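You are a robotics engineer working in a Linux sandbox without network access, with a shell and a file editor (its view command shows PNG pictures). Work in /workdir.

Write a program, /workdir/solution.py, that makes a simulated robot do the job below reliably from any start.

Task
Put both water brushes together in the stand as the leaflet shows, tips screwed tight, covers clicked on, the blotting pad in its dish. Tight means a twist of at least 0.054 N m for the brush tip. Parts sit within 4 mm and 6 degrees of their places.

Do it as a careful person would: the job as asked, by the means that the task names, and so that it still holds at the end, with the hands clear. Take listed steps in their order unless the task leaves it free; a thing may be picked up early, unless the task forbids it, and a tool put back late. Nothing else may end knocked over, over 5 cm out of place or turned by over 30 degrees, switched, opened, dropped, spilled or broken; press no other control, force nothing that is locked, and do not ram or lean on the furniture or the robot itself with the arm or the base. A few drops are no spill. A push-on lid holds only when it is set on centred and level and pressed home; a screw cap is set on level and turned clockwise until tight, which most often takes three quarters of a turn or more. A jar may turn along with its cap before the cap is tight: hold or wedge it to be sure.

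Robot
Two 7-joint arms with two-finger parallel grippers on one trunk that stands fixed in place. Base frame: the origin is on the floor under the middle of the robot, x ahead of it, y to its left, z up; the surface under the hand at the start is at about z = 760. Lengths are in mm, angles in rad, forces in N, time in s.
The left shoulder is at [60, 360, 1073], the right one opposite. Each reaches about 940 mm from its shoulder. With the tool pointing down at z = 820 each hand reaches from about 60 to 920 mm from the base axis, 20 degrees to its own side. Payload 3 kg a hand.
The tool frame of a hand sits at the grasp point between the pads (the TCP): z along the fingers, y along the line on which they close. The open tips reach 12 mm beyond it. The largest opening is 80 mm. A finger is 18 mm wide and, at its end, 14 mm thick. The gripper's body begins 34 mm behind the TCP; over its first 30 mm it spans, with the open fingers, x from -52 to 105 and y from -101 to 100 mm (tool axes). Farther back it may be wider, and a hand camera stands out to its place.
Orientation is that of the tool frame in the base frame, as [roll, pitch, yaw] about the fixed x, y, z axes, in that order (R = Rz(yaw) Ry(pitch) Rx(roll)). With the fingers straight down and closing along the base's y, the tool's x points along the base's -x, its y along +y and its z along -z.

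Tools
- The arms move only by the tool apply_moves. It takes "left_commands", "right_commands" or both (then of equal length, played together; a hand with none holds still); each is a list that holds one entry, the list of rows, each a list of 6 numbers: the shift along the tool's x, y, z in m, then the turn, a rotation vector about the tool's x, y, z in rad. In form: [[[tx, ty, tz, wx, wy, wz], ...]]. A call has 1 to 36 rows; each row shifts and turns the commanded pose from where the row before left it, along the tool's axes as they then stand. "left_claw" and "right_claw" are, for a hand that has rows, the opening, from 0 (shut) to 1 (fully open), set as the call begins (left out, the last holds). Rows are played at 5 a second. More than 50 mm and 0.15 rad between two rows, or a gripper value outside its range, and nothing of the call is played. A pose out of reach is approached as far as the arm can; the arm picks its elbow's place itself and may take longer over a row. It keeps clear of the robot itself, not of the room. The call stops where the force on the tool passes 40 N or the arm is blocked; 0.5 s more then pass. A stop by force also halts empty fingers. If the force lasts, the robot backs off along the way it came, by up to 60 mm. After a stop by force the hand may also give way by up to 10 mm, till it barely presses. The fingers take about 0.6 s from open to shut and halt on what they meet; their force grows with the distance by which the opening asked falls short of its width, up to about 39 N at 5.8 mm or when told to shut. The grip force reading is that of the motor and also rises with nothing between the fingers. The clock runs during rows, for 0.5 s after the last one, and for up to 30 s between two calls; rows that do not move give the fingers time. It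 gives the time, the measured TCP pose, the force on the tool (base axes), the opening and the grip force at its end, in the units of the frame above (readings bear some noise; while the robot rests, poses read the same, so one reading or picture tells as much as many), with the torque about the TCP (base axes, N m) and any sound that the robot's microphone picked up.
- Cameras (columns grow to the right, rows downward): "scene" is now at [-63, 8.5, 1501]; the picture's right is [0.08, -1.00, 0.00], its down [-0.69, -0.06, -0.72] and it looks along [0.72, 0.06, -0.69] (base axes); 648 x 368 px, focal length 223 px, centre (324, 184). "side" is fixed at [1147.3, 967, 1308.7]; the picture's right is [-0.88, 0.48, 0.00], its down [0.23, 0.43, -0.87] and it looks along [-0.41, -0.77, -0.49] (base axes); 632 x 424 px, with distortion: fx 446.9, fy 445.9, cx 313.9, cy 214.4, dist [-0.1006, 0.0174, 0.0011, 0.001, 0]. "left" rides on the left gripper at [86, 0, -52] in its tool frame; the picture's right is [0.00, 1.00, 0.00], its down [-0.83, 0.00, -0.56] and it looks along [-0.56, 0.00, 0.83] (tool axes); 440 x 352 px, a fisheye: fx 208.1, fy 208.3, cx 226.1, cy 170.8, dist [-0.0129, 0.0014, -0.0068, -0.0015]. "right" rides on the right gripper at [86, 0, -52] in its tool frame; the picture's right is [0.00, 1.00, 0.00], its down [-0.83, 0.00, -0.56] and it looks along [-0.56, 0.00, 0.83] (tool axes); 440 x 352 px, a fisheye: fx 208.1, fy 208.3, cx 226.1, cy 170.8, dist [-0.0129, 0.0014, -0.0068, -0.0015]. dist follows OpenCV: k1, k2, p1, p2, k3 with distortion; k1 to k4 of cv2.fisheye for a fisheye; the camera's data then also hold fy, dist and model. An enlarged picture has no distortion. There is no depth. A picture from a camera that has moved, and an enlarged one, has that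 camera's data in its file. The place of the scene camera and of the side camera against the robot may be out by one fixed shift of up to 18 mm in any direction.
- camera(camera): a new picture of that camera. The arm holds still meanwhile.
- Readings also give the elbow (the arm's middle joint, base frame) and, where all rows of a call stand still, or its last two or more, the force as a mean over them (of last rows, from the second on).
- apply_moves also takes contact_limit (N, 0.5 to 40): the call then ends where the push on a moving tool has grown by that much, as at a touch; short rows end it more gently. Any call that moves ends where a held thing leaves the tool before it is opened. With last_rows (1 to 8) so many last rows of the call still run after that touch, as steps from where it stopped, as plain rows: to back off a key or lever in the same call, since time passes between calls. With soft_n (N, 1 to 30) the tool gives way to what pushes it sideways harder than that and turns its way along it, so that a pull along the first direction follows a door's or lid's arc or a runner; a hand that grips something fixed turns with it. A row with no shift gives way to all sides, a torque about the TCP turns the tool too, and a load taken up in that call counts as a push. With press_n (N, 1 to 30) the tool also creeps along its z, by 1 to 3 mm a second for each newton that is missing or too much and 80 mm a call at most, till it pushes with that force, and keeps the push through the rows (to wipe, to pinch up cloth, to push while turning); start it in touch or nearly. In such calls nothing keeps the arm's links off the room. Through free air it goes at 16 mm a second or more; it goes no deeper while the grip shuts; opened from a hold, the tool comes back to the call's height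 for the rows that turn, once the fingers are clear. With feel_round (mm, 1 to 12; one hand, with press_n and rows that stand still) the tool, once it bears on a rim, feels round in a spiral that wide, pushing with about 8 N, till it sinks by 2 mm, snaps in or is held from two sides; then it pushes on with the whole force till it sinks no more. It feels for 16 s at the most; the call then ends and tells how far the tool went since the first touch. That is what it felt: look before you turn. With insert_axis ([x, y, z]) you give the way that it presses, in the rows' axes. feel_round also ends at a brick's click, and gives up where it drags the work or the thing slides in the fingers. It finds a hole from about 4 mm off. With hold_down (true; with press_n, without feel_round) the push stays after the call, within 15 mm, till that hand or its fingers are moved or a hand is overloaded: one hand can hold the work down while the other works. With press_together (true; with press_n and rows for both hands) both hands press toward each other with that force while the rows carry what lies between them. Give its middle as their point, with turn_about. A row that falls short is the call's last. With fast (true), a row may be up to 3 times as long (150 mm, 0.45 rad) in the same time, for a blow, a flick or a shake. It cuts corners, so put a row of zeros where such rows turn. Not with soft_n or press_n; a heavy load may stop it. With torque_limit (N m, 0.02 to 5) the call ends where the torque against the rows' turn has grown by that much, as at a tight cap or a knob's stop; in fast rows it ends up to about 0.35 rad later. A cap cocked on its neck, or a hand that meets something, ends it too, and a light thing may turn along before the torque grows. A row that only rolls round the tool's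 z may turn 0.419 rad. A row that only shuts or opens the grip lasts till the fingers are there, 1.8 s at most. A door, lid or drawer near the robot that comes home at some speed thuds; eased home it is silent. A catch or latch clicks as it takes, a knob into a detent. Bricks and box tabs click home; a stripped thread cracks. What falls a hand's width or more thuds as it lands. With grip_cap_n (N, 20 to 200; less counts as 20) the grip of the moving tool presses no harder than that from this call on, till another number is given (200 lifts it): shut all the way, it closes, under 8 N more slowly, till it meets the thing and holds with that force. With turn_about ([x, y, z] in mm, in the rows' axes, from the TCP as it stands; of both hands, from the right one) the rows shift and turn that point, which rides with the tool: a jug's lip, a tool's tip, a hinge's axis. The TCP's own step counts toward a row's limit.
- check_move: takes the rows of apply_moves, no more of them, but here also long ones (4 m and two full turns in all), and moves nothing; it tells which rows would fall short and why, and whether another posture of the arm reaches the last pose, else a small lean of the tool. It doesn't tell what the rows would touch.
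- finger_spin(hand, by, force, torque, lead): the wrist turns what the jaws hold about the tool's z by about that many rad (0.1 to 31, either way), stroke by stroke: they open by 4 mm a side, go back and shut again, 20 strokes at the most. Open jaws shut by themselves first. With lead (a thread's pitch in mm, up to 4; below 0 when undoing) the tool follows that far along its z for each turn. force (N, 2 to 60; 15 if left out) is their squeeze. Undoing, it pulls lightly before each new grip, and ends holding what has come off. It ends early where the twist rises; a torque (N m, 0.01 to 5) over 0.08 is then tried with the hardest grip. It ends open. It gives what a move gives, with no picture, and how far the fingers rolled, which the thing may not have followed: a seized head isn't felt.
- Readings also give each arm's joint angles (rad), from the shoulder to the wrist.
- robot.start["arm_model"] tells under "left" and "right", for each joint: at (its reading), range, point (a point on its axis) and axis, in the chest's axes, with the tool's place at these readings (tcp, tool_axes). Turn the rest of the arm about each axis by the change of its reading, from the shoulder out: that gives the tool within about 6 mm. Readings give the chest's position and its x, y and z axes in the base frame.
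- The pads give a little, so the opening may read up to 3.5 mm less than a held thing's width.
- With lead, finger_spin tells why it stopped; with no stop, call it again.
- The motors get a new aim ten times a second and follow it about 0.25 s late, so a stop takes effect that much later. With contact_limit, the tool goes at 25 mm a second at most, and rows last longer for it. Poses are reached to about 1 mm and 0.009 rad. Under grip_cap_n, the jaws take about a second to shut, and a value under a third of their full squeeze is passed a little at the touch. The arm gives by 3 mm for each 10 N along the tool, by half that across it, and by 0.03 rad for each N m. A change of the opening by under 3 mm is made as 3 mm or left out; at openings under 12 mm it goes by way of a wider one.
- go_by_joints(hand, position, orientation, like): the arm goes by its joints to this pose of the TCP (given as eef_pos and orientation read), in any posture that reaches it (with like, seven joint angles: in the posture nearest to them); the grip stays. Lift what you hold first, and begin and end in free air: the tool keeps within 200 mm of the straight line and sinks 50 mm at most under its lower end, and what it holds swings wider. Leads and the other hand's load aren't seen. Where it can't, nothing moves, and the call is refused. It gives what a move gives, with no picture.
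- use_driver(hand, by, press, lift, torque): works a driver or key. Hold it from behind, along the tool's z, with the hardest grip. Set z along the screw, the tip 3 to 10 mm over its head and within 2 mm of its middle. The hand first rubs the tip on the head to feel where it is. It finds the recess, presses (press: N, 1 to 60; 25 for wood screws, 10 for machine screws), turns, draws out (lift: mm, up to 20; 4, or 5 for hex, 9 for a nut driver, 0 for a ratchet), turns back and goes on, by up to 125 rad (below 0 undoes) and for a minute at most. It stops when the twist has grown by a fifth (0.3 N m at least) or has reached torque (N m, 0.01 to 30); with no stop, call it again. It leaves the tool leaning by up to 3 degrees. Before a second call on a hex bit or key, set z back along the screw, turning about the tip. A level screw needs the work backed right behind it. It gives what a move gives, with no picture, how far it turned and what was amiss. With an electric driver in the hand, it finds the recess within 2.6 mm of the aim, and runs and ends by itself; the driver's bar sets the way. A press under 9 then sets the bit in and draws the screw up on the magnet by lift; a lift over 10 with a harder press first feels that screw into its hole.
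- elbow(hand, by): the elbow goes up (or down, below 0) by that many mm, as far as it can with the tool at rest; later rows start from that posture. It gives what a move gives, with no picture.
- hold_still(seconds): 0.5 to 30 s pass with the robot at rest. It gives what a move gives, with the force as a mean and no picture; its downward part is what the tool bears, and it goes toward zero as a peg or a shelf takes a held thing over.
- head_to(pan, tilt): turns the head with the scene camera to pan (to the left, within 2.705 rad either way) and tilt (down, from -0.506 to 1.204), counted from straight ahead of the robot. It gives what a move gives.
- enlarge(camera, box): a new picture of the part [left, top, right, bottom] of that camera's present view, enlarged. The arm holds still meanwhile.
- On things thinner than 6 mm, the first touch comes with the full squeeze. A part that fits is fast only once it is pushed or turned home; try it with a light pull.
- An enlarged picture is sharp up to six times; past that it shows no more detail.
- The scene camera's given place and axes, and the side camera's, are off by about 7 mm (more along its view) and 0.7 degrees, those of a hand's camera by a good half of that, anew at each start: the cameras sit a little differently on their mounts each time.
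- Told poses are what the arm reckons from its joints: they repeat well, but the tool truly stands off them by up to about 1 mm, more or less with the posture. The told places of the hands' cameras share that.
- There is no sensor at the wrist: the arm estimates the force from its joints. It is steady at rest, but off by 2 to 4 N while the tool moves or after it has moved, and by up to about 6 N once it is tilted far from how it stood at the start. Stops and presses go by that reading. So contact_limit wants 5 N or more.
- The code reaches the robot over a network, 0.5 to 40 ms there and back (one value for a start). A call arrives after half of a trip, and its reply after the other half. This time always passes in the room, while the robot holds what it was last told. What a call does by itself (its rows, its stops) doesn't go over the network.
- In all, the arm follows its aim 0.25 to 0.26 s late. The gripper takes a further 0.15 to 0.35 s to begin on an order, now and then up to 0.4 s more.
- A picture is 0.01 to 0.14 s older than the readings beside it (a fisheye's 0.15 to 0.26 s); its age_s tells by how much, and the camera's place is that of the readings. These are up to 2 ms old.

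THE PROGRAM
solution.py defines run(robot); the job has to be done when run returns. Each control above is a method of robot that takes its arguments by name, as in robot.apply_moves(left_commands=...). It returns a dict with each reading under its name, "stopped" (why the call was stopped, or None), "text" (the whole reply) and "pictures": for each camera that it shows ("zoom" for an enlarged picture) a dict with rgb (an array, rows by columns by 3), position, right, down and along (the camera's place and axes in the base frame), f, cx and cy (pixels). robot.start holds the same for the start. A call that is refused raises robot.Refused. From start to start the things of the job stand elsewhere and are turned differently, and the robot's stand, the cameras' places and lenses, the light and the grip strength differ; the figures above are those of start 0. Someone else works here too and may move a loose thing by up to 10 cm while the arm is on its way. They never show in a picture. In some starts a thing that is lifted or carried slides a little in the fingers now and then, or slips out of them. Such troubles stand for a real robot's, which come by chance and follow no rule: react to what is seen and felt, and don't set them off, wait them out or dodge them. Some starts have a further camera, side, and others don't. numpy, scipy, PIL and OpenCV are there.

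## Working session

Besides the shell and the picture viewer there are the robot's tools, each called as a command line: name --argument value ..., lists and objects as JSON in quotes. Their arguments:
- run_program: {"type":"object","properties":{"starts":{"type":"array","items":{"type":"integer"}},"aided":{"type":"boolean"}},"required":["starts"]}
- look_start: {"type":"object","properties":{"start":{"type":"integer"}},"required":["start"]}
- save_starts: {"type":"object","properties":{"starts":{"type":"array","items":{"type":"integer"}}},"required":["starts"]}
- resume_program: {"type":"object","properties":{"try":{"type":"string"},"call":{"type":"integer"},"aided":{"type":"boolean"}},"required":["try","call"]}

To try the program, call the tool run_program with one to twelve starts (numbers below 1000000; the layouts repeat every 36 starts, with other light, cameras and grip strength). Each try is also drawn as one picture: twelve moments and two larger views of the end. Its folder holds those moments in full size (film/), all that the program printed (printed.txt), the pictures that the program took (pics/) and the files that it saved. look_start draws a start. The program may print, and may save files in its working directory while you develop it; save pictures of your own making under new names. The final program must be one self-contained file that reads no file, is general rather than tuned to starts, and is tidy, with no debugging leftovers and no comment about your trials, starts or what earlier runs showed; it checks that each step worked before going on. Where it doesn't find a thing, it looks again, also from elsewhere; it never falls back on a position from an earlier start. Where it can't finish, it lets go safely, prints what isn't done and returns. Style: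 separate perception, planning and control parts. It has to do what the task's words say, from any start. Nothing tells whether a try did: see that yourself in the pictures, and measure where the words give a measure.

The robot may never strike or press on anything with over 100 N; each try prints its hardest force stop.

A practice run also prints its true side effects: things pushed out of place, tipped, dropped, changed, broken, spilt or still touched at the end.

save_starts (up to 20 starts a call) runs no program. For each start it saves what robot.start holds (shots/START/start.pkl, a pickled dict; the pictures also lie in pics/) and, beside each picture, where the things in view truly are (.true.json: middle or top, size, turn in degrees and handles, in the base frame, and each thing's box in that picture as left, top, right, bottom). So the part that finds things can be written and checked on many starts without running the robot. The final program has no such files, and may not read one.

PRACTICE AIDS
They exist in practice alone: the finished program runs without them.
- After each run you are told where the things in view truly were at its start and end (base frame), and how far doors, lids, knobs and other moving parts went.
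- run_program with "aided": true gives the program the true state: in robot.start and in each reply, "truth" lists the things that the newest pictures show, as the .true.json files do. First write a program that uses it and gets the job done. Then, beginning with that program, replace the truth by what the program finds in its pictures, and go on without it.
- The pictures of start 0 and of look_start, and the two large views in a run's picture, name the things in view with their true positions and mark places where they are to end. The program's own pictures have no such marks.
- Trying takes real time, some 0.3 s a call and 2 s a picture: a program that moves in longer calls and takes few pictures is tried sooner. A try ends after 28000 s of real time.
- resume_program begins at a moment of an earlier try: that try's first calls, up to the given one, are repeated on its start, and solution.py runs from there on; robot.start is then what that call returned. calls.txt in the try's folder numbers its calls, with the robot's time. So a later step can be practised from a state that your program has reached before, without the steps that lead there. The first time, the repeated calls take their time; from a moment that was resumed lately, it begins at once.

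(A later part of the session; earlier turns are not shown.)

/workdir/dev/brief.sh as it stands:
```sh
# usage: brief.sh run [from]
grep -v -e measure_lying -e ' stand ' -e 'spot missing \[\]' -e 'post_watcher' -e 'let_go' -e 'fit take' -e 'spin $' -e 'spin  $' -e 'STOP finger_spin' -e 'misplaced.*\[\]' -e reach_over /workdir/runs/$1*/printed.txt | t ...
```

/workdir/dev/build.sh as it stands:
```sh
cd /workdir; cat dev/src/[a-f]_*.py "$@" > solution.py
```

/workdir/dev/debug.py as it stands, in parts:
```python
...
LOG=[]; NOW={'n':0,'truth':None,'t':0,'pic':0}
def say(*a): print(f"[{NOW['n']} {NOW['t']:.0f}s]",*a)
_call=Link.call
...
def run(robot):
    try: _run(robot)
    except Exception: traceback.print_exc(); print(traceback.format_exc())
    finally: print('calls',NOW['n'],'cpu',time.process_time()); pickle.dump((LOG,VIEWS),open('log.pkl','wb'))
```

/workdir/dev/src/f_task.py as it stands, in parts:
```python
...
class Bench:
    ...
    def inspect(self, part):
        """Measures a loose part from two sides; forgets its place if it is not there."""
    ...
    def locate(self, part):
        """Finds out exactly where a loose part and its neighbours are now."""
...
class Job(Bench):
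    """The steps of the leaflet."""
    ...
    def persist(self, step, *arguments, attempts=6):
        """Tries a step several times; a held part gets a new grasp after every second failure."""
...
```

```bash
cd /workdir && for s in 37 39 40 41; do echo == $s; grep -e Setback -e STOP -e REFUSED -e 'choose_grasp' -e lay_down -e ' lower ' -e 'press' runs/028_start$s/printed.txt | grep -v 'STOP finger_spin the twist' | cut -c1-150 | awk '!(/cannot be reached/ && c++>1) && !(/none/ && d++>8)'; done
```

```text
== 37
[117 141s] choose_grasp magenta pad right seating=True off [ 0.   0.  24.5] toolz [ 0.  0. -1.] open 54 cost 0.0 q [ 0.36  0.68  0.02  1.7  -0.02  0.8
[159 191s] lower True left [-0.76 -0.22  2.16] F [-0.4 -0.2  2. ] q [ 0.34  1.09  0.05  1.06 -0.01  0.98 -1.2 ] 
[207 252s] choose_grasp blue cover none 
[207 252s] choose_grasp blue cover none cpu 4.0
[234 292s] choose_grasp orange cover left seating=True off [ 6.95  0.   26.85] toolz [-0.99 -0.   -0.12] open 25 cost 0.9 q [ 0.48  0.8   0.    1.55 -
[259 326s] choose_grasp blue barrel left seating=True off [ 3.93 -0.55 56.49] toolz [-0.98  0.14 -0.12] open 27 cost 2.4 q [ 0.26  0.89  0.03  1.4   0
[281 369s] lay_down  
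Setback: the blue barrel sat badly in the fingers.
[306 401s] choose_grasp blue barrel left seating=True off [ 8.24 -0.   57.01] toolz [-0.99 -0.   -0.12] open 27 cost 2.7 q [ 0.47  0.92  0.11  1.33  0
[350 466s] lower True left [ 0.41 -0.14  0.72] F [-3.5 -5.5  0.7] q [ 0.64  0.93 -0.15  1.57 -2.42  0.86 -0.31] 
[403 531s] choose_grasp orange barrel right seating=True off [ 6.73 -0.95 51.69] toolz [-0.96  0.14 -0.24] open 22 cost 3.2 q [ 0.19  1.03  0.    1.08
[445 588s] lower True left [ 0.18 -0.21  1.01] F [ 0.3 -2.1  2.6] q [ 0.42  0.95  0.16  1.51 -2.25  0.92 -0.63] 
[480 633s] choose_grasp blue tip left seating=True off [ 6.79  0.02 11.69] toolz [-0.97 -0.   -0.24] open 26 cost 0.9 q [ 0.43  0.69 -0.03  1.7   0.01
[515 678s] lower True left [-0.67 -1.02 -0.58] F [-2.6 -4.2  5.7] q [ 0.41  0.81  0.11  1.61 -2.4   0.79 -0.54] 
[574 865s] choose_grasp orange tip none 
[574 865s] choose_grasp orange tip right seating=False off [6.94 0.74 9.43] toolz [-0.99 -0.11  0.08] open 43 cost 6.5 q [ 0.08  0.92  0.24  1.29 -0.2
[602 912s] lay_down  
[626 942s] choose_grasp orange tip left seating=True off [ 6.95 -0.01 10.85] toolz [-0.99  0.   -0.12] open 26 cost 0.9 q [ 0.54  0.81 -0.    1.59 -0.
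[668 1000s] lower True left [ 0.24 -0.2   0.01] F [-3.3 -5.6  5.3] q [ 0.57  0.9   0.01  1.51 -2.35  0.87 -0.5 ] 
[729 1200s] choose_grasp blue cover none 
[729 1200s] choose_grasp blue cover none cpu 4.2
Setback: the blue cover cannot be reached.
[755 1241s] choose_grasp blue cover none 
[755 1241s] choose_grasp blue cover none cpu 4.5
Setback: the blue cover cannot be reached.
[781 1280s] choose_grasp blue cover none 
[781 1280s] choose_grasp blue cover none cpu 4.2
== 39
[136 161s] choose_grasp magenta pad left seating=True off [ 1.25  0.   26.11] toolz [-0.21  0.   -0.98] open 46 cost 2.3 q [ 0.37  0.8   0.09  1.52  0
[174 209s] lower True left [-0.15 -0.16  1.42] F [0.2 1.9 1.2] q [ 0.35  1.12  0.08  1.04  0.18  0.91 -1.29] 
[208 254s] choose_grasp blue tip none 
[208 254s] choose_grasp blue tip none 
[231 290s] choose_grasp orange tip none 
[231 290s] choose_grasp orange tip left seating=False off [ 5.5  -0.02 10.  ] toolz [-1.  0. -0.] open 26 cost 1.2 q [ 0.96  0.81 -0.68  1.75  0.44  0
[231 290s] choose_grasp orange tip left seating=False off [ 5.5  -0.02 10.  ] toolz [-1.  0. -0.] open 26 cost 1.2 q [ 0.96  0.81 -0.68  1.75  0.44  0
[261 342s] lay_down  
[308 402s] choose_grasp orange cover none 
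[308 402s] choose_grasp orange cover left seating=False off [ 5.5  0.  26. ] toolz [-1. -0.  0.] open 25 cost 1.7 q [ 0.42  0.77  0.01  1.57 -0.01  0.
[308 402s] choose_grasp orange cover left seating=False off [ 5.5  0.  26. ] toolz [-1. -0.  0.] open 25 cost 1.7 q [ 0.42  0.77  0.01  1.57 -0.01  0.
[338 461s] lay_down  
[362 492s] choose_grasp blue barrel left seating=True off [ 1.99  0.   50.24] toolz [-0.99  0.   -0.12] open 27 cost 0.4 q [ 0.56  1.03 -0.61  1.27  0
Setback: the left arm has no clear way.
Setback: the left arm has no clear way.
[383 529s] lay_down  
[407 559s] choose_grasp blue barrel left seating=True off [ 8.3 -0.  50. ] toolz [-1.  0. -0.] open 27 cost 3.0 q [ 0.33  0.71  0.    1.67  0.08  0.81
[453 621s] lower True left [-0.07  0.6   0.9 ] F [1.  3.6 0.1] q [ 1.05  1.11 -0.73  1.71 -2.38  0.84  0.19] 
[485 662s] choose_grasp orange barrel right seating=True off [ 5.34  0.   51.33] toolz [-0.97 -0.   -0.24] open 27 cost 0.2 q [ 0.3   1.17  0.02  0.84
[525 717s] lower True left [ 0.2  -0.23  0.72] F [ 2.3 -0.4  2. ] q [ 0.54  1.1   0.13  1.24 -2.23  0.8  -0.72] 
[560 764s] choose_grasp blue tip none 
[560 764s] choose_grasp blue tip none 
Setback: the blue tip cannot be reached.
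[586 802s] choose_grasp blue tip none 
[586 802s] choose_grasp blue tip none 
Setback: the blue tip cannot be reached.
[610 839s] choose_grasp blue tip none 
== 40
[106 121s] choose_grasp magenta pad right seating=True off [ 0.   0.  24.5] toolz [ 0.  0. -1.] open 54 cost 0.0 q [ 1.41  0.62 -0.97  2.25  0.89  0.6
[151 180s] lower True left [-0.52  0.18  0.37] F [ 0.3 -0.1  0.7] q [ 1.05  0.78 -0.75  1.96  0.83  0.74  1.33] 
[227 272s] choose_grasp blue tip none 
[227 272s] choose_grasp blue tip none 
[252 307s] choose_grasp orange tip left seating=True off [ 6.95 -0.17 10.85] toolz [-0.99  0.02 -0.12] open 26 cost 0.9 q [ 0.56  0.5   0.09  2.14 -0.
[279 343s] choose_grasp blue cover right seating=True off [ 6.95  0.   31.85] toolz [-0.99 -0.   -0.12] open 25 cost 3.4 q [ 0.47  0.68  0.15  1.75  0
[324 400s] choose_grasp orange cover none 
[324 400s] choose_grasp orange cover right seating=False off [ 6.  0. 24.] toolz [-1. -0.  0.] open 56 cost 4.0 q [ 0.24  0.37 -0.01  2.31  0.01  0.46
[324 400s] choose_grasp orange cover right seating=False off [ 6.  0. 24.] toolz [-1. -0.  0.] open 56 cost 4.0 q [ 0.24  0.37 -0.01  2.31  0.01  0.46
[347 446s] lay_down  
[371 475s] choose_grasp blue barrel left seating=True off [ 1.94  0.   56.48] toolz [-0.97  0.   -0.24] open 27 cost 0.9 q [ 0.64  0.66 -0.17  1.81  0
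[412 530s] lower True left [0.49 0.12 0.6 ] F [2.3 2.4 3.1] q [ 0.83  0.77 -0.04  1.82 -2.15  0.94 -0.46] 
[444 570s] choose_grasp orange barrel right seating=True off [ 1.94 -0.   50.48] toolz [-0.97 -0.   -0.24] open 27 cost 0.2 q [ 0.11  0.5   0.    2.06
[488 627s] lower True left [0.09 0.63 0.58] F [0.2 0.1 0. ] q [ 0.67  0.58 -0.14  2.21 -2.52  0.99 -0.15] 
[524 671s] choose_grasp blue tip none 
[524 671s] choose_grasp blue tip none 
Setback: the blue tip cannot be reached.
[552 710s] choose_grasp blue tip none 
[552 710s] choose_grasp blue tip none 
Setback: the blue tip cannot be reached.
[580 750s] choose_grasp blue tip none 
[580 750s] choose_grasp blue tip none 
== 41
[110 127s] choose_grasp magenta pad right seating=True off [ 0.   0.  24.5] toolz [ 0.  0. -1.] open 54 cost 0.0 q [ 0.42  0.64 -0.03  1.79  0.05  0.7
[158 182s] lower True left [0.45 0.31 2.04] F [0.5 0.9 4. ] q [ 0.31  1.02  0.01  1.19  0.03  0.93 -1.28] 
[208 244s] choose_grasp blue tip left seating=True off [5.46 0.03 7.33] toolz [-0.99 -0.01  0.12] open 26 cost 1.8 q [ 1.    1.22 -1.02  1.29  0.98  1
[256 302s] choose_grasp orange tip right seating=True off [3.97 0.05 7.51] toolz [-0.99 -0.01  0.12] open 26 cost 2.1 q [ 0.24  0.77  0.03  1.56 -0.01
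[288 342s] choose_grasp blue cover none 
[288 342s] choose_grasp blue cover none 
[311 376s] choose_grasp blue barrel left seating=True off [ 5.34  0.   51.33] toolz [-0.97 -0.   -0.24] open 27 cost 0.3 q [ 0.62  1.14 -0.56  1.02  0
Setback: the left arm has no clear way.
Setback: the left arm has no clear way.
[343 427s] lay_down  
[370 460s] choose_grasp blue barrel right seating=True off [ 9.5  0.  50. ] toolz [-1.  0.  0.] open 27 cost 4.2 q [ 0.43  0.73  0.    1.65 -0.09  0.7
[412 515s] lower True left [0.68 0.07 0.41] F [-0.8 -5.2  8.2] q [ 0.73  1.   -0.21  1.55 -2.42  0.98 -0.23] 
[446 559s] choose_grasp orange barrel right seating=True off [ 1.94 -0.   50.48] toolz [-0.97  0.   -0.24] open 27 cost 0.2 q [ 0.15  0.9  -0.01  1.33
[488 612s] lower True left [-0.63  0.69  0.8 ] F [ 0.3 -2.3  1.4] q [ 0.6   0.9  -0.18  1.6  -2.45  0.72 -0.3 ] 
[521 655s] choose_grasp blue tip left seating=True off [6.95 0.15 9.19] toolz [-0.99 -0.02  0.12] open 33 cost 4.0 q [ 0.05  0.94  0.44  1.35 -0.51  0
Setback: the left arm has no clear way.
[546 690s] choose_grasp blue tip left seating=True off [6.95 0.15 9.19] toolz [-0.99 -0.02  0.12] open 33 cost 4.1 q [ 0.05  0.94  0.44  1.35 -0.51  0
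Setback: the left arm has no clear way.
[571 727s] choose_grasp blue tip left seating=True off [6.95 0.16 9.19] toolz [-0.99 -0.02  0.12] open 33 cost 4.0 q [ 0.05  0.94  0.44  1.35 -0.51  1
Setback: the left arm has no clear way.
[596 763s] choose_grasp blue tip left seating=True off [ 5.46 -0.09  9.33] toolz [-0.99  0.02  0.12] open 26 cost 1.6 q [ 1.    1.22 -1.01  1.28  0.98
[644 824s] lower True left [ 0.35 -0.21  0.  ] F [-3.1  3.5  6.4] q [ 0.89  1.02 -0.36  1.49 -2.3   1.   -0.26] 
[704 1006s] choose_grasp orange tip right seating=True off [ 5.46 -0.04  9.33] toolz [-0.99  0.01  0.12] open 26 cost 1.6 q [ 0.24  0.77  0.02  1.56 -
[740 1052s] lower True left [ 0.21  0.03 -0.52] F [-0.8 -4.6  5.3] q [ 0.55  0.91 -0.    1.65 -2.34  1.27 -0.41] 
[799 1230s] choose_grasp blue cover none 
[799 1230s] choose_grasp blue cover none cpu 4.4
Setback: the blue cover cannot be reached.
[826 1270s] choose_grasp blue cover none 
[826 1270s] choose_grasp blue cover none cpu 4.5
Setback: the blue cover cannot be reached.
[854 1311s] choose_grasp blue cover none 
[854 1311s] choose_grasp blue cover none cpu 4.6
[882 1351s] choose_grasp blue cover none 
```

```bash
cd /workdir && ls runs | tr '\n' ' '; cat dev/collect1.py | head -30; cat dev/util.py | head -40; du -sh runs; df -h . | tail -1
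```

```text
003_start0 004_start0 005_start0 006_start0 007_start0 008_start0 009_start0 010_start0 011_start0 012_start0 013_start0 014_start0 015_start0 016_start0 017_start0 018_start1 018_start4 019_start0 020_start0 021_start0 022_start0 023_start0 024_start0 025_start0 026_start0 027_start0 028_start37 028_start39 028_start40 028_start41 import pickle,time
np.set_printoptions(precision=2,suppress=True,linewidth=200)
LOG=[]
_call=Link.call
def call(self,name,**a):
    r=_call(self,name,**a)
    if name=='enlarge':
        LOG.append(dict(tag=TAG[0],camera=a['camera'],pic=r['pictures']['zoom'],truth=r.get('truth'),readings={k:v for k,v in self.readings.items() if k.startswith(('left','right'))}))
    return r
Link.call=call
TAG=['head']
def run(robot):
    w=Workshop(robot)
    try:
        for a in w.arms: w.rest(a)
        w.find_stand(); print('head',w.stand[:3,3],heading_of(w.stand[:3,0])/DEG)
        TAG[0]='leaflet'; w.head_view(transform(w.stand,(-40,260,40)),750)
        w.leaflet=w.stand@pose((-170,215,-40))
        for a in w.arms:
            TAG[0]='cal'; t=time.process_time(); w.calibrate(a)
            print(a.side,w.stand[:3,3],heading_of(w.stand[:3,0])/DEG,a.correction[:3,3],turn_vector(a.correction[:3,:3])/DEG,a.balance,time.process_time()-t)
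            TAG[0]='survey'
            for v in (75,200):
                T=transform(w.stand,(-35,-25+v*a.planner.outward,-30))
                d=unit(unit((T-a.planner.chain.shoulder)*(1,1,0))*0.15-Z)
                ok=w.aim_camera(a,T,d,(330,380),math.pi)
                if ok: a.look(T+corners((-165,-150,0),(165,150,0)))
                else: print('no view',v)
            LOG.append(dict(tag='result',side=a.side,stand=w.stand,correction=a.correction,balance=a.balance))
        for a in w.arms: w.rest(a)
import json,glob,cv2,numpy as np
def load(f):
    d=json.load(open(f[:-4]+'.json')); d={k:(np.array(v,float) if isinstance(v,list) else v) for k,v in d.items()}
    d['rgb']=cv2.imread(f)[:,:,::-1].copy(); return d
726M	runs
/dev/vda        252G  2.3G   79G   3% /
```

```bash
cd /workdir && python3 - <<'E'
s=open('dev/debug.py').read()
s=s.replace('''def say(*a): print(f"[{NOW['n']} {NOW['t']:.0f}s]",*a)''','''TRACE=[]; _print=print
def say(*a): TRACE.append(' '.join(map(str,(f"[{NOW['n']} {NOW['t']:.0f}s]",*a))))
def print(*a):
    say(*a)
    if not str(a[0]).startswith('Setback'): _print(*a)''')
s=s.replace('''print('calls',NOW['n'],'cpu',time.process_time()); pickle''','''print('setbacks',sum('Setback' in l for l in TRACE),'cpu',round(time.process_time())); open('trace.txt','w').write('\\n'.join(TRACE)+'\\n'); pickle''')
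open('dev/debug.py','w').write(s)
s=open('dev/brief.sh').read().replace('printed.txt','trace.txt'); open('dev/brief.sh','w').write(s)
E
cat > dev/collect2.py <<'E'
def _run(robot):
    job=Job(robot)
    job.persist(job.get_bearings); job.persist(job.survey)
    rough={p.name:p.frame for p in job.parts}
    for p in job.parts:
        if p.frame is None or not job.inspect(p):
            say('NOT AT ONCE',p.name,rough[p.name] is not None)
            try: job.locate(p)
            except Trouble as t: print(t)
    pickle.dump(dict(stand=job.stand,board=job.board,leaflet=job.leaflet,rough=rough,parts={p.name:p.frame for p in job.parts},truth=NOW['truth'],start={k:v for k,v in robot.start.items()}),open('layout.pkl','wb'))
E
sh dev/build.sh dev/debug.py dev/collect2.py
```

```text
(no output)
```

run_program --starts '[0,1,2,3,4,5,6,7,8,9,10,11]' --aided true

```text
start 0: the program ran to its end; ended at 286 s after 238 calls; force stops 0; side effects: none; picture: runs/029_start0/film.png
truly, at the start (base frame, mm): blotting pad middle [789.0, 183.0, 777.0], turned 61.0 degrees; brush barrel middle [740.0, 180.0, 780.0], turned -180.0 degrees; brush barrel middle [740.0, -120.0, 780.0], turned 0.0 degrees; brush tip middle [646.0, -179.0, 771.0], turned -100.0 degrees; brush cover middle [746.0, 266.0, 770.0], turned 135.0 degrees; brush tip middle [794.0, -154.0, 770.0], turned 19.0 degrees; brush cover middle [620.0, -64.0, 773.0], turned 37.0 degrees; brush stand middle [730.0, 27.0, 783.0], turned -90.0 degrees; project board middle [700.0, 30.0, 770.0], turned -90.0 degrees; blank white card middle [867.0, -166.0, 765.0], its own corners [[825.0, -222.0, 765.0], [907.0, -223.0, 765.0], [909.0, -110.0, 765.0], [827.0, -109.0, 765.0]], 100% lying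 open; sponge middle [880.0, -325.0, 776.0]; water brush middle [864.0, 81.0, 772.0], turned 146.0 degrees; water brush leaflet middle [668.0, 528.0, 893.0], turned -89.0 degrees; terry cloth middle [994.0, -68.0, 772.0], its own corners [[1006.0, 27.0, 768.0], [979.0, -119.0, 768.0], [981.0, -202.0, 772.0], [955.0, 9.0, 781.0]], 52% lying open; ink mixing dish middle [1005.0, -285.0, 773.0], turned -90.0 degrees; brush head middle [920.0, 122.0, 772.0], turned 150.0 degrees
truly, at the end (base frame, mm): blotting pad middle [789.0, 183.0, 777.0], turned 61.0 degrees; brush barrel middle [740.0, 180.0, 780.0], turned -180.0 degrees; brush barrel middle [740.0, -120.0, 780.0], turned 0.0 degrees; brush tip middle [646.0, -179.0, 771.0], turned -100.0 degrees; brush cover middle [746.0, 266.0, 770.0], turned 135.0 degrees; brush tip middle [794.0, -154.0, 770.0], turned 19.0 degrees; brush cover middle [620.0, -64.0, 773.0], turned 37.0 degrees; project board middle [700.0, 30.0, 770.0], turned -90.0 degrees; brush stand middle [730.0, 27.0, 783.0], turned -90.0 degrees; blank white card middle [867.0, -166.0, 765.0], its own corners [[825.0, -222.0, 765.0], [907.0, -223.0, 765.0], [909.0, -110.0, 765.0], [827.0, -109.0, 765.0]], 100% lying open; water brush middle [864.0, 81.0, 772.0], turned 146.0 degrees; brush head middle [920.0, 122.0, 772.0], turned 150.0 degrees; sponge middle [880.0, -325.0, 776.0]; water brush leaflet middle [668.0, 528.0, 893.0], turned -89.0 degrees; terry cloth middle [994.0, -68.0, 772.0], its own corners [[1006.0, 27.0, 768.0], [979.0, -119.0, 768.0], [981.0, -202.0, 772.0], [955.0, 9.0, 781.0]], 52% lying open; pen cap middle [896.0, 200.0, 771.0], turned -103.0 degrees
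truly, parts that move: heat tool switch slides from 0 (shut) to 8 (open) mm: 0 at the start, 0 to 0 on the way, 0 at the end; embossing folder turns from 0 (shut) to 104 (open) degrees: -0 at the start, -0 to -0 on the way, -0 at the end; press bed slides from 0 (shut) to 235 (open) mm: 0 at the start, 0 to 0 on the way, 0 at the end
setbacks 0 cpu 19

start 1: the program ran to its end; ended at 293 s after 239 calls; force stops 0; side effects: none; picture: runs/029_start1/film.png
truly, at the start (base frame, mm): blotting pad middle [678.0, -117.0, 777.0], turned 22.0 degrees; brush barrel middle [790.0, 129.0, 780.0], turned 180.0 degrees; brush barrel middle [790.0, -170.0, 780.0], turned 0.0 degrees; brush tip middle [649.0, 104.0, 768.0], turned -116.0 degrees; brush cover middle [857.0, 92.0, 768.0], turned 23.0 degrees; brush tip middle [762.0, -169.0, 772.0], turned 1.0 degrees; brush cover middle [705.0, 37.0, 773.0], turned -67.0 degrees; water brush leaflet middle [752.0, 436.0, 893.0], turned -88.0 degrees; brush stand middle [780.0, -24.0, 783.0], turned -90.0 degrees; project board middle [750.0, -20.0, 770.0], turned -90.0 degrees; water brush middle [914.0, 31.0, 772.0], turned 146.0 degrees; blue card middle [935.0, 335.0, 760.0], its own corners [[876.0, 372.0, 760.0], [881.0, 290.0, 760.0], [994.0, 298.0, 760.0], [989.0, 380.0, 760.0]], 100% lying open; brush head middle [970.0, 72.0, 772.0], turned 149.0 degrees; harbour brush pen middle [989.0, 180.0, 770.0], turned -105.0 degrees
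truly, at the end (base frame, mm): blotting pad middle [678.0, -117.0, 777.0], turned 22.0 degrees; brush barrel middle [790.0, 129.0, 780.0], turned 180.0 degrees; brush barrel middle [790.0, -170.0, 780.0], turned 0.0 degrees; brush tip middle [649.0, 104.0, 768.0], turned -116.0 degrees; brush cover middle [857.0, 92.0, 768.0], turned 23.0 degrees; brush tip middle [762.0, -169.0, 772.0], turned 1.0 degrees; brush cover middle [705.0, 37.0, 773.0], turned -67.0 degrees; brush stand middle [780.0, -24.0, 783.0], turned -90.0 degrees; project board middle [750.0, -20.0, 770.0], turned -90.0 degrees; water brush middle [914.0, 31.0, 772.0], turned 146.0 degrees; brush head middle [970.0, 72.0, 772.0], turned 149.0 degrees; flamingo card middle [1019.0, 52.0, 765.0], its own corners [[957.0, 85.0, 765.0], [968.0, 3.0, 765.0], [1080.0, 19.0, 765.0], [1069.0, 100.0, 765.0]], 100% lying open; melon brush pen middle [999.0, 136.0, 770.0], turned -103.0 degrees; harbour brush pen middle [989.0, 180.0, 770.0], turned -105.0 degrees; rosehip brush pen middle [1009.0, 147.0, 770.0], turned 74.0 degrees; foxglove brush pen middle [1013.0, 160.0, 770.0], turned -95.0 degrees
setbacks 0 cpu 19

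start 2: the program ran to its end; ended at 285 s after 242 calls; force stops 0; side effects: none; picture: runs/029_start2/film.png
truly, at the start (base frame, mm): blotting pad middle [555.0, -237.0, 776.0], turned 13.0 degrees; brush barrel middle [690.0, 80.0, 780.0], turned -180.0 degrees; brush barrel middle [690.0, -220.0, 780.0], turned 0.0 degrees; brush tip middle [602.0, -108.0, 772.0], turned 88.0 degrees; brush cover middle [661.0, -214.0, 774.0], turned 46.0 degrees; brush tip middle [747.0, 67.0, 769.0], turned -63.0 degrees; brush cover middle [656.0, -288.0, 773.0], turned -53.0 degrees; brush stand middle [680.0, -73.0, 783.0], turned -90.0 degrees; project board middle [650.0, -70.0, 770.0], turned -90.0 degrees
truly, at the end (base frame, mm): blotting pad middle [555.0, -237.0, 776.0], turned 13.0 degrees; brush barrel middle [690.0, 80.0, 780.0], turned -180.0 degrees; brush barrel middle [690.0, -220.0, 780.0], turned 0.0 degrees; brush tip middle [602.0, -108.0, 772.0], turned 88.0 degrees; brush cover middle [661.0, -214.0, 774.0], turned 46.0 degrees; brush tip middle [747.0, 67.0, 769.0], turned -63.0 degrees; brush cover middle [656.0, -288.0, 773.0], turned -53.0 degrees; blank white card middle [817.0, -266.0, 765.0], its own corners [[775.0, -322.0, 765.0], [857.0, -323.0, 765.0], [859.0, -210.0, 765.0], [777.0, -209.0, 765.0]], 100% lying open; brush stand middle [680.0, -73.0, 783.0], turned -90.0 degrees; project board middle [650.0, -70.0, 770.0], turned -90.0 degrees; sponge middle [830.0, -425.0, 776.0]; water brush middle [814.0, -19.0, 772.0], turned 146.0 degrees; terry cloth middle [944.0, -168.0, 772.0], its own corners [[956.0, -73.0, 768.0], [929.0, -219.0, 768.0], [931.0, -302.0, 772.0], [905.0, -91.0, 781.0]], 52%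 lying open; ink mixing dish middle [955.0, -385.0, 773.0], turned -90.0 degrees; brush head middle [870.0, 22.0, 772.0], turned 149.0 degrees; glass craft mat middle [950.0, -71.0, 762.0], turned -90.0 degrees
setbacks 0 cpu 18

start 3: the program ran to its end; ended at 285 s after 242 calls; force stops 0; side effects: none; picture: runs/029_start3/film.png
truly, at the start (base frame, mm): blotting pad middle [703.0, 28.0, 777.0], turned -96.0 degrees; brush barrel middle [790.0, 230.0, 780.0], turned 180.0 degrees; brush barrel middle [790.0, -70.0, 780.0], turned 0.0 degrees; brush tip middle [859.0, 107.0, 766.0], turned -143.0 degrees; brush cover middle [634.0, 216.0, 768.0], turned -63.0 degrees; brush tip middle [675.0, 136.0, 772.0], turned -156.0 degrees; brush cover middle [697.0, 72.0, 773.0], turned -51.0 degrees; project board middle [750.0, 80.0, 770.0], turned -90.0 degrees; water brush leaflet middle [733.0, 554.0, 893.0], turned -91.0 degrees; brush stand middle [780.0, 77.0, 783.0], turned -90.0 degrees; blank white card middle [917.0, -116.0, 765.0], its own corners [[875.0, -172.0, 765.0], [957.0, -173.0, 765.0], [959.0, -60.0, 765.0], [877.0, -59.0, 765.0]], 100% lying open; sponge middle [930.0, -275.0, 776.0]
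truly, at the end (base frame, mm): blotting pad middle [703.0, 28.0, 777.0], turned -96.0 degrees; brush barrel middle [790.0, 230.0, 780.0], turned 180.0 degrees; brush barrel middle [790.0, -70.0, 780.0], turned 0.0 degrees; brush tip middle [859.0, 107.0, 766.0], turned -143.0 degrees; brush cover middle [634.0, 216.0, 768.0], turned -63.0 degrees; brush tip middle [675.0, 136.0, 772.0], turned -156.0 degrees; brush cover middle [697.0, 72.0, 773.0], turned -51.0 degrees; brush stand middle [780.0, 77.0, 783.0], turned -90.0 degrees; project board middle [750.0, 80.0, 770.0], turned -90.0 degrees; water brush middle [914.0, 131.0, 772.0], turned 146.0 degrees; brush head middle [970.0, 172.0, 772.0], turned 149.0 degrees; blank white card middle [917.0, -116.0, 765.0], its own corners [[875.0, -172.0, 765.0], [957.0, -173.0, 765.0], [959.0, -60.0, 765.0], [877.0, -59.0, 765.0]], 100% lying open; pen cap middle [946.0, 250.0, 771.0], turned -103.0 degrees; pen cap middle [956.0, 261.0, 771.0], turned 74.0 degrees; pen cap middle [936.0, 296.0, 771.0], turned -105.0 degrees; pen cap middle [960.0, 275.0, 771.0], turned -95.0 degrees
setbacks 0 cpu 18

start 4: the program ran to its end; ended at 282 s after 236 calls; force stops 0; side effects: none; picture: runs/029_start4/film.png
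truly, at the start (base frame, mm): blotting pad middle [544.0, -156.0, 777.0], turned -105.0 degrees; brush barrel middle [640.0, 30.0, 780.0], turned 180.0 degrees; brush barrel middle [640.0, -270.0, 780.0], turned 0.0 degrees; brush tip middle [592.0, 71.0, 772.0], turned 68.0 degrees; brush cover middle [594.0, 32.0, 774.0], turned 38.0 degrees; brush tip middle [511.0, -18.0, 771.0], turned -175.0 degrees; brush cover middle [568.0, -239.0, 774.0], turned 50.0 degrees; water brush leaflet middle [603.0, 377.0, 893.0], turned -86.0 degrees; brush stand middle [630.0, -123.0, 783.0], turned -90.0 degrees; project board middle [600.0, -120.0, 770.0], turned -90.0 degrees; blank white card middle [767.0, -316.0, 765.0], its own corners [[725.0, -372.0, 765.0], [807.0, -373.0, 765.0], [809.0, -260.0, 765.0], [727.0, -259.0, 765.0]], 100% lying open; water brush middle [764.0, -69.0, 772.0], turned 146.0 degrees; blue card middle [785.0, 235.0, 760.0], its own corners [[726.0, 272.0, 760.0], [731.0, 190.0, 760.0], [844.0, 198.0, 760.0], [839.0, 280.0, 760.0]], 100% lying open; sponge middle [780.0, -475.0, 776.0]; brush head middle [820.0, -28.0, 772.0], turned 149.0 degrees; harbour brush pen middle [838.0, 80.0, 770.0], turned -105.0 degrees
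truly, at the end (base frame, mm): blotting pad middle [544.0, -156.0, 777.0], turned -105.0 degrees; brush barrel middle [640.0, 30.0, 780.0], turned 180.0 degrees; brush barrel middle [640.0, -270.0, 780.0], turned 0.0 degrees; brush tip middle [592.0, 71.0, 772.0], turned 68.0 degrees; brush cover middle [594.0, 32.0, 774.0], turned 38.0 degrees; brush tip middle [511.0, -18.0, 771.0], turned -175.0 degrees; brush cover middle [568.0, -239.0, 774.0], turned 50.0 degrees; project board middle [600.0, -120.0, 770.0], turned -90.0 degrees; brush stand middle [630.0, -123.0, 783.0], turned -90.0 degrees; blank white card middle [767.0, -316.0, 765.0], its own corners [[725.0, -372.0, 765.0], [807.0, -373.0, 765.0], [809.0, -260.0, 765.0], [727.0, -259.0, 765.0]], 100% lying open; water brush middle [764.0, -69.0, 772.0], turned 146.0 degrees; sponge middle [780.0, -475.0, 776.0]; brush head middle [820.0, -28.0, 772.0], turned 149.0 degrees; terry cloth middle [894.0, -218.0, 772.0], its own corners [[906.0, -123.0, 768.0], [879.0, -269.0, 768.0], [881.0, -352.0, 772.0], [855.0, -141.0, 781.0]], 52% lying open; glass craft mat middle [900.0, -121.0, 762.0], turned -90.0 degrees; flamingo card middle [869.0, -48.0, 765.0], its own corners [[807.0, -15.0, 765.0], [818.0, -96.0, 765.0], [930.0, -81.0, 765.0], [919.0, 0.0, 765.0]], 100% lying open
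setbacks 0 cpu 19

start 5: the program ran to its end; ended at 301 s after 246 calls; force stops 0; side effects: none; picture: runs/029_start5/film.png
truly, at the start (base frame, mm): blotting pad middle [668.0, -105.0, 777.0], turned 174.0 degrees; brush barrel middle [790.0, 80.0, 780.0], turned 180.0 degrees; brush barrel middle [790.0, -220.0, 780.0], turned 0.0 degrees; brush tip middle [755.0, 95.0, 772.0], turned -14.0 degrees; brush cover middle [852.0, -58.0, 771.0], turned -39.0 degrees; brush tip middle [749.0, -180.0, 772.0], turned 49.0 degrees; brush cover middle [729.0, -281.0, 773.0], turned -19.0 degrees; brush stand middle [780.0, -73.0, 783.0], turned -90.0 degrees; project board middle [750.0, -70.0, 770.0], turned -90.0 degrees; water brush leaflet middle [759.0, 414.0, 893.0], turned -91.0 degrees; pen cap middle [936.0, 146.0, 771.0], turned -105.0 degrees; water brush middle [914.0, -19.0, 772.0], turned 146.0 degrees; pen cap middle [946.0, 100.0, 771.0], turned -103.0 degrees; pen cap middle [953.0, 154.0, 771.0], turned 72.0 degrees; pen cap middle [960.0, 125.0, 771.0], turned -95.0 degrees; brush head middle [970.0, 22.0, 772.0], turned 150.0 degrees
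truly, at the end (base frame, mm): blotting pad middle [668.0, -105.0, 777.0], turned 174.0 degrees; brush barrel middle [790.0, 80.0, 780.0], turned 180.0 degrees; brush barrel middle [790.0, -220.0, 780.0], turned 0.0 degrees; brush tip middle [755.0, 95.0, 772.0], turned -14.0 degrees; brush cover middle [852.0, -58.0, 771.0], turned -39.0 degrees; brush tip middle [749.0, -180.0, 772.0], turned 49.0 degrees; brush cover middle [729.0, -281.0, 773.0], turned -19.0 degrees; project board middle [750.0, -70.0, 770.0], turned -90.0 degrees; brush stand middle [780.0, -73.0, 783.0], turned -90.0 degrees; blank white card middle [917.0, -266.0, 765.0], its own corners [[875.0, -322.0, 765.0], [957.0, -323.0, 765.0], [959.0, -210.0, 765.0], [877.0, -209.0, 765.0]], 100% lying open; sponge middle [930.0, -425.0, 776.0]; water brush middle [914.0, -19.0, 772.0], turned 146.0 degrees; terry cloth middle [1044.0, -168.0, 772.0], its own corners [[1056.0, -73.0, 768.0], [1029.0, -219.0, 768.0], [1031.0, -302.0, 772.0], [1005.0, -91.0, 781.0]], 52% lying open; brush head middle [970.0, 22.0, 772.0], turned 150.0 degrees; ink mixing dish middle [1055.0, -385.0, 773.0], turned -90.0 degrees; glass craft mat middle [1050.0, -71.0, 762.0], turned -90.0 degrees
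setbacks 0 cpu 24

start 6: the program ran to its end; ended at 301 s after 241 calls; force stops 0; side effects: none; picture: runs/029_start6/film.png
truly, at the start (base frame, mm): blotting pad middle [613.0, -56.0, 777.0], turned -9.0 degrees; brush barrel middle [740.0, 130.0, 780.0], turned 180.0 degrees; brush barrel middle [740.0, -169.0, 780.0], turned 0.0 degrees; brush tip middle [667.0, 222.0, 766.0], turned -157.0 degrees; brush cover middle [776.0, 126.0, 774.0], turned -36.0 degrees; brush tip middle [646.0, -215.0, 772.0], turned -155.0 degrees; brush cover middle [667.0, -174.0, 773.0], turned 86.0 degrees; water brush leaflet middle [702.0, 489.0, 893.0], turned -95.0 degrees; sponge middle [880.0, -375.0, 776.0]; project board middle [700.0, -20.0, 770.0], turned -90.0 degrees
truly, at the end (base frame, mm): blotting pad middle [613.0, -56.0, 777.0], turned -9.0 degrees; brush barrel middle [740.0, 130.0, 780.0], turned 180.0 degrees; brush barrel middle [740.0, -169.0, 780.0], turned 0.0 degrees; brush tip middle [667.0, 222.0, 766.0], turned -157.0 degrees; brush cover middle [776.0, 126.0, 774.0], turned -36.0 degrees; brush tip middle [646.0, -215.0, 772.0], turned -155.0 degrees; brush cover middle [667.0, -174.0, 773.0], turned 86.0 degrees; project board middle [700.0, -20.0, 770.0], turned -90.0 degrees; brush stand middle [730.0, -23.0, 783.0], turned -90.0 degrees; blank white card middle [867.0, -216.0, 765.0], its own corners [[825.0, -272.0, 765.0], [907.0, -273.0, 765.0], [909.0, -160.0, 765.0], [827.0, -159.0, 765.0]], 100% lying open; water brush middle [864.0, 31.0, 772.0], turned 146.0 degrees; sponge middle [880.0, -375.0, 776.0]; terry cloth middle [994.0, -118.0, 772.0], its own corners [[1006.0, -23.0, 768.0], [979.0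, -169.0, 768.0], [981.0, -252.0, 772.0], [955.0, -41.0, 781.0]], 52% lying open; brush head middle [920.0, 72.0, 772.0], turned 149.0 degrees; glass craft mat middle [1000.0, -21.0, 762.0], turned -90.0 degrees; ink mixing dish middle [1005.0, -335.0, 773.0], turned -90.0 degrees
setbacks 0 cpu 19

start 7: the program ran to its end; ended at 279 s after 237 calls; force stops 0; side effects: none; picture: runs/029_start7/film.png
truly, at the start (base frame, mm): blotting pad middle [598.0, -151.0, 775.0], turned 154.0 degrees; brush barrel middle [740.0, 129.0, 780.0], turned 180.0 degrees; brush barrel middle [740.0, -170.0, 780.0], turned 0.0 degrees; brush tip middle [703.0, 208.0, 770.0], turned 105.0 degrees; brush cover middle [619.0, 65.0, 773.0], turned -63.0 degrees; brush tip middle [596.0, 99.0, 766.0], turned -154.0 degrees; brush cover middle [618.0, -91.0, 773.0], turned 1.0 degrees; brush stand middle [730.0, -24.0, 783.0], turned -90.0 degrees; project board middle [700.0, -20.0, 770.0], turned -90.0 degrees; water brush leaflet middle [670.0, 477.0, 893.0], turned -91.0 degrees; water brush middle [864.0, 31.0, 772.0], turned 146.0 degrees; brush head middle [920.0, 72.0, 772.0], turned 149.0 degrees; blue card middle [885.0, 335.0, 760.0], its own corners [[826.0, 372.0, 760.0], [831.0, 290.0, 760.0], [944.0, 298.0, 760.0], [939.0, 380.0, 760.0]], 100% lying open; harbour brush pen middle [939.0, 180.0, 770.0], turned -105.0 degrees; melon brush pen middle [949.0, 136.0, 770.0], turned -103.0 degrees; lagoon brush pen middle [956.0, 187.0, 770.0], turned 72.0 degrees
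truly, at the end (base frame, mm): blotting pad middle [598.0, -151.0, 775.0], turned 154.0 degrees; brush barrel middle [740.0, 129.0, 780.0], turned 180.0 degrees; brush barrel middle [740.0, -170.0, 780.0], turned 0.0 degrees; brush tip middle [703.0, 208.0, 770.0], turned 105.0 degrees; brush cover middle [619.0, 65.0, 773.0], turned -63.0 degrees; brush tip middle [596.0, 99.0, 766.0], turned -154.0 degrees; brush cover middle [618.0, -91.0, 773.0], turned 1.0 degrees; project board middle [700.0, -20.0, 770.0], turned -90.0 degrees; brush stand middle [730.0, -24.0, 783.0], turned -90.0 degrees; water brush middle [864.0, 31.0, 772.0], turned 146.0 degrees; blank white card middle [867.0, -216.0, 765.0], its own corners [[825.0, -272.0, 765.0], [907.0, -273.0, 765.0], [909.0, -160.0, 765.0], [827.0, -159.0, 765.0]], 100% lying open; brush head middle [920.0, 72.0, 772.0], turned 149.0 degrees; water brush leaflet middle [670.0, 477.0, 893.0], turned -91.0 degrees; flamingo card middle [969.0, 52.0, 765.0], its own corners [[907.0, 85.0, 765.0], [918.0, 3.0, 765.0], [1030.0, 19.0, 765.0], [1019.0, 100.0, 765.0]], 100% lying open; terry cloth middle [994.0, -118.0, 772.0], its own corners [[1006.0, -23.0, 768.0], [979.0, -170.0, 768.0], [981.0, -252.0, 772.0], [955.0, -41.0, 781.0]], 52% lying open; glass craft mat middle [1000.0, -21.0, 762.0], turned -90.0 degrees
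setbacks 0 cpu 20

start 8: the program ran to its end; ended at 281 s after 231 calls; force stops 0; side effects: none; picture: runs/029_start8/film.png
truly, at the start (base frame, mm): blotting pad middle [505.0, 208.0, 776.0], turned 17.0 degrees; brush barrel middle [640.0, 179.0, 780.0], turned 180.0 degrees; brush barrel middle [640.0, -120.0, 780.0], turned 0.0 degrees; brush tip middle [595.0, 181.0, 772.0], turned 92.0 degrees; brush cover middle [523.0, 101.0, 773.0], turned -51.0 degrees; brush tip middle [696.0, -153.0, 770.0], turned -174.0 degrees; brush cover middle [551.0, -41.0, 773.0], turned -53.0 degrees; water brush leaflet middle [575.0, 533.0, 893.0], turned -91.0 degrees; blank white card middle [767.0, -166.0, 765.0], its own corners [[725.0, -222.0, 765.0], [807.0, -223.0, 765.0], [809.0, -110.0, 765.0], [727.0, -109.0, 765.0]], 100% lying open; sponge middle [780.0, -325.0, 776.0]; brush stand middle [630.0, 26.0, 783.0], turned -90.0 degrees; project board middle [600.0, 30.0, 770.0], turned -90.0 degrees
truly, at the end (base frame, mm): blotting pad middle [505.0, 208.0, 776.0], turned 17.0 degrees; brush barrel middle [640.0, 179.0, 780.0], turned 180.0 degrees; brush barrel middle [640.0, -120.0, 780.0], turned 0.0 degrees; brush tip middle [595.0, 181.0, 772.0], turned 92.0 degrees; brush cover middle [523.0, 101.0, 773.0], turned -51.0 degrees; brush tip middle [696.0, -153.0, 770.0], turned -174.0 degrees; brush cover middle [551.0, -41.0, 773.0], turned -53.0 degrees; project board middle [600.0, 30.0, 770.0], turned -90.0 degrees; brush stand middle [630.0, 26.0, 783.0], turned -90.0 degrees; water brush middle [764.0, 81.0, 772.0], turned 146.0 degrees; blank white card middle [767.0, -166.0, 765.0], its own corners [[725.0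, -222.0, 765.0], [807.0, -223.0, 765.0], [809.0, -110.0, 765.0], [727.0, -109.0, 765.0]], 100% lying open; brush head middle [820.0, 122.0, 772.0], turned 149.0 degrees; water brush leaflet middle [575.0, 533.0, 893.0], turned -91.0 degrees; pen cap middle [796.0, 200.0, 771.0], turned -103.0 degrees; terry cloth middle [894.0, -68.0, 772.0], its own corners [[906.0, 27.0, 768.0], [879.0, -120.0, 768.0], [881.0, -202.0, 772.0], [855.0, 9.0, 781.0]], 52% lying open; flamingo card middle [869.0, 102.0, 765.0], its own corners [[807.0, 135.0, 765.0], [818.0, 53.0, 765.0], [930.0, 69.0, 765.0], [919.0, 150.0, 765.0]], 100% lying open
truly, parts that move: embossing folder turns from 0 (shut) to 104 (open) degrees: -0 at the start, -0 to -0 on the way, -0 at the end; press bed slides from 0 (shut) to 235 (open) mm: 0 at the start, 0 to 0 on the way, 0 at the end
setbacks 0 cpu 19

start 9: the program ran to its end; ended at 285 s after 237 calls; force stops 0; side effects: none; picture: runs/029_start9/film.png
truly, at the start (base frame, mm): blotting pad middle [653.0, 112.0, 776.0], turned -63.0 degrees; brush barrel middle [790.0, 130.0, 780.0], turned 180.0 degrees; brush barrel middle [790.0, -170.0, 780.0], turned 0.0 degrees; brush tip middle [821.0, 113.0, 772.0], turned -74.0 degrees; brush cover middle [737.0, 159.0, 773.0], turned -73.0 degrees; brush tip middle [718.0, -107.0, 772.0], turned -44.0 degrees; brush cover middle [729.0, -228.0, 773.0], turned -2.0 degrees; water brush leaflet middle [730.0, 446.0, 893.0], turned -95.0 degrees; brush stand middle [780.0, -23.0, 783.0], turned -90.0 degrees; project board middle [750.0, -20.0, 770.0], turned -90.0 degrees; pen cap middle [936.0, 196.0, 771.0], turned -105.0 degrees; water brush middle [914.0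, 31.0, 772.0], turned 146.0 degrees; pen cap middle [946.0, 150.0, 771.0], turned -103.0 degrees; pen cap middle [953.0, 204.0, 771.0], turned 72.0 degrees; pen cap middle [956.0, 161.0, 771.0], turned 74.0 degrees; pen cap middle [960.0, 175.0, 771.0], turned -95.0 degrees
truly, at the end (base frame, mm): blotting pad middle [653.0, 112.0, 776.0], turned -63.0 degrees; brush barrel middle [790.0, 130.0, 780.0], turned 180.0 degrees; brush barrel middle [790.0, -170.0, 780.0], turned 0.0 degrees; brush tip middle [821.0, 113.0, 772.0], turned -74.0 degrees; brush cover middle [737.0, 159.0, 773.0], turned -73.0 degrees; brush tip middle [718.0, -107.0, 772.0], turned -44.0 degrees; brush cover middle [729.0, -228.0, 773.0], turned -2.0 degrees; project board middle [750.0, -20.0, 770.0], turned -90.0 degrees; blank white card middle [917.0, -216.0, 765.0], its own corners [[875.0, -272.0, 765.0], [957.0, -273.0, 765.0], [959.0, -160.0, 765.0], [877.0, -159.0, 765.0]], 100% lying open; brush stand middle [780.0, -23.0, 783.0], turned -90.0 degrees; sponge middle [930.0, -375.0, 776.0]; water brush middle [914.0, 31.0, 772.0], turned 146.0 degrees; terry cloth middle [1044.0, -118.0, 772.0], its own corners [[1056.0, -23.0, 768.0], [1029.0, -169.0, 768.0], [1031.0, -252.0, 772.0], [1005.0, -41.0, 781.0]], 52% lying open; ink mixing dish middle [1055.0, -335.0, 773.0], turned -90.0 degrees; brush head middle [970.0, 72.0, 772.0], turned 149.0 degrees; glass craft mat middle [1050.0, -21.0, 762.0], turned -90.0 degrees
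setbacks 0 cpu 18

start 10: the program ran to its end; ended at 269 s after 227 calls; force stops 0; side effects: none; picture: runs/029_start10/film.png
truly, at the start (base frame, mm): blotting pad middle [582.0, 191.0, 777.0], turned 94.0 degrees; brush barrel middle [690.0, 129.0, 780.0], turned 180.0 degrees; brush barrel middle [690.0, -170.0, 780.0], turned 0.0 degrees; brush tip middle [530.0, -5.0, 766.0], turned 45.0 degrees; brush cover middle [645.0, 147.0, 773.0], turned 22.0 degrees; brush tip middle [593.0, -178.0, 772.0], turned 120.0 degrees; brush cover middle [574.0, 69.0, 773.0], turned 108.0 degrees; water brush leaflet middle [643.0, 470.0, 893.0], turned -85.0 degrees; brush stand middle [680.0, -24.0, 783.0], turned -90.0 degrees; project board middle [650.0, -20.0, 770.0], turned -90.0 degrees; blank white card middle [817.0, -216.0, 765.0], its own corners [[775.0, -272.0, 765.0], [857.0, -273.0, 765.0], [859.0, -160.0, 765.0], [777.0, -159.0, 765.0]], 100% lying open; blue card middle [835.0, 335.0, 760.0], its own corners [[776.0, 372.0, 760.0], [781.0, 290.0, 760.0], [894.0, 298.0, 760.0], [889.0, 380.0, 760.0]], 100% lying open
truly, at the end (base frame, mm): blotting pad middle [582.0, 191.0, 777.0], turned 94.0 degrees; brush barrel middle [690.0, 129.0, 780.0], turned 180.0 degrees; brush barrel middle [690.0, -170.0, 780.0], turned 0.0 degrees; brush tip middle [530.0, -5.0, 766.0], turned 45.0 degrees; brush cover middle [645.0, 147.0, 773.0], turned 22.0 degrees; brush tip middle [593.0, -178.0, 772.0], turned 120.0 degrees; brush cover middle [574.0, 69.0, 773.0], turned 108.0 degrees; brush stand middle [680.0, -24.0, 783.0], turned -90.0 degrees; project board middle [650.0, -20.0, 770.0], turned -90.0 degrees; water brush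 middle [814.0, 31.0, 772.0], turned 146.0 degrees; brush head middle [870.0, 72.0, 772.0], turned 149.0 degrees; melon brush pen middle [899.0, 136.0, 770.0], turned -103.0 degrees; harbour brush pen middle [889.0, 180.0, 770.0], turned -105.0 degrees; flamingo card middle [919.0, 52.0, 765.0], its own corners [[857.0, 85.0, 765.0], [868.0, 3.0, 765.0], [980.0, 19.0, 765.0], [969.0, 100.0, 765.0]], 100% lying open; rosehip brush pen middle [909.0, 147.0, 770.0], turned 74.0 degrees; foxglove brush pen middle [913.0, 160.0, 770.0], turned -95.0 degrees
setbacks 0 cpu 20

start 11: the program ran to its end; ended at 277 s after 238 calls; force stops 0; side effects: none; picture: runs/029_start11/film.png
truly, at the start (base frame, mm): blotting pad middle [640.0, 30.0, 777.0], turned -90.0 degrees; brush barrel middle [740.0, 179.0, 780.0], turned 180.0 degrees; brush barrel middle [740.0, -120.0, 780.0], turned 0.0 degrees; brush tip middle [650.0, -54.0, 772.0], turned -162.0 degrees; brush cover middle [624.0, 161.0, 773.0], turned 55.0 degrees; brush tip middle [656.0, -118.0, 772.0], turned -43.0 degrees; brush cover middle [624.0, -15.0, 773.0], turned 71.0 degrees; water brush leaflet middle [693.0, 519.0, 893.0], turned -83.0 degrees; brush stand middle [730.0, 26.0, 783.0], turned -90.0 degrees; project board middle [700.0, 30.0, 770.0], turned -90.0 degrees; water brush middle [864.0, 81.0, 772.0], turned 146.0 degrees; blue card middle [885.0, 385.0, 760.0], its own corners [[826.0, 422.0, 760.0], [831.0, 340.0, 760.0], [944.0, 348.0, 760.0], [939.0, 430.0, 760.0]], 100% lying open; blank white card middle [867.0, -166.0, 765.0], its own corners [[825.0, -222.0, 765.0], [907.0, -223.0, 765.0], [909.0, -110.0, 765.0], [827.0, -109.0, 765.0]], 100% lying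 open; brush head middle [920.0, 122.0, 772.0], turned 149.0 degrees; sponge middle [880.0, -325.0, 776.0]; harbour brush pen middle [939.0, 230.0, 770.0], turned -105.0 degrees
truly, at the end (base frame, mm): blotting pad middle [640.0, 30.0, 777.0], turned -90.0 degrees; brush barrel middle [740.0, 179.0, 780.0], turned 180.0 degrees; brush barrel middle [740.0, -120.0, 780.0], turned 0.0 degrees; brush tip middle [650.0, -54.0, 772.0], turned -162.0 degrees; brush cover middle [624.0, 161.0, 773.0], turned 55.0 degrees; brush tip middle [656.0, -118.0, 772.0], turned -43.0 degrees; brush cover middle [624.0, -15.0, 773.0], turned 71.0 degrees; project board middle [700.0, 30.0, 770.0], turned -90.0 degrees; brush stand middle [730.0, 26.0, 783.0], turned -90.0 degrees; water brush middle [864.0, 81.0, 772.0], turned 146.0 degrees; blank white card middle [867.0, -166.0, 765.0], its own corners [[825.0, -222.0, 765.0], [907.0, -223.0, 765.0], [909.0, -110.0, 765.0], [827.0, -109.0, 765.0]], 100% lying open; brush head middle [920.0, 122.0, 772.0], turned 149.0 degrees; flamingo card middle [969.0, 102.0, 765.0], its own corners [[907.0, 135.0, 765.0], [918.0, 53.0, 765.0], [1030.0, 69.0, 765.0], [1019.0, 150.0, 765.0]], 100% lying open; terry cloth middle [994.0, -68.0, 772.0], its own corners [[1006.0, 27.0, 768.0], [979.0, -120.0, 768.0], [981.0, -202.0, 772.0], [955.0, 9.0, 781.0]], 52% lying open; glass craft mat middle [1000.0, 29.0, 762.0], turned -90.0 degrees; water brush leaflet middle [693.0, 519.0, 893.0], turned -83.0 degrees
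setbacks 0 cpu 19
```

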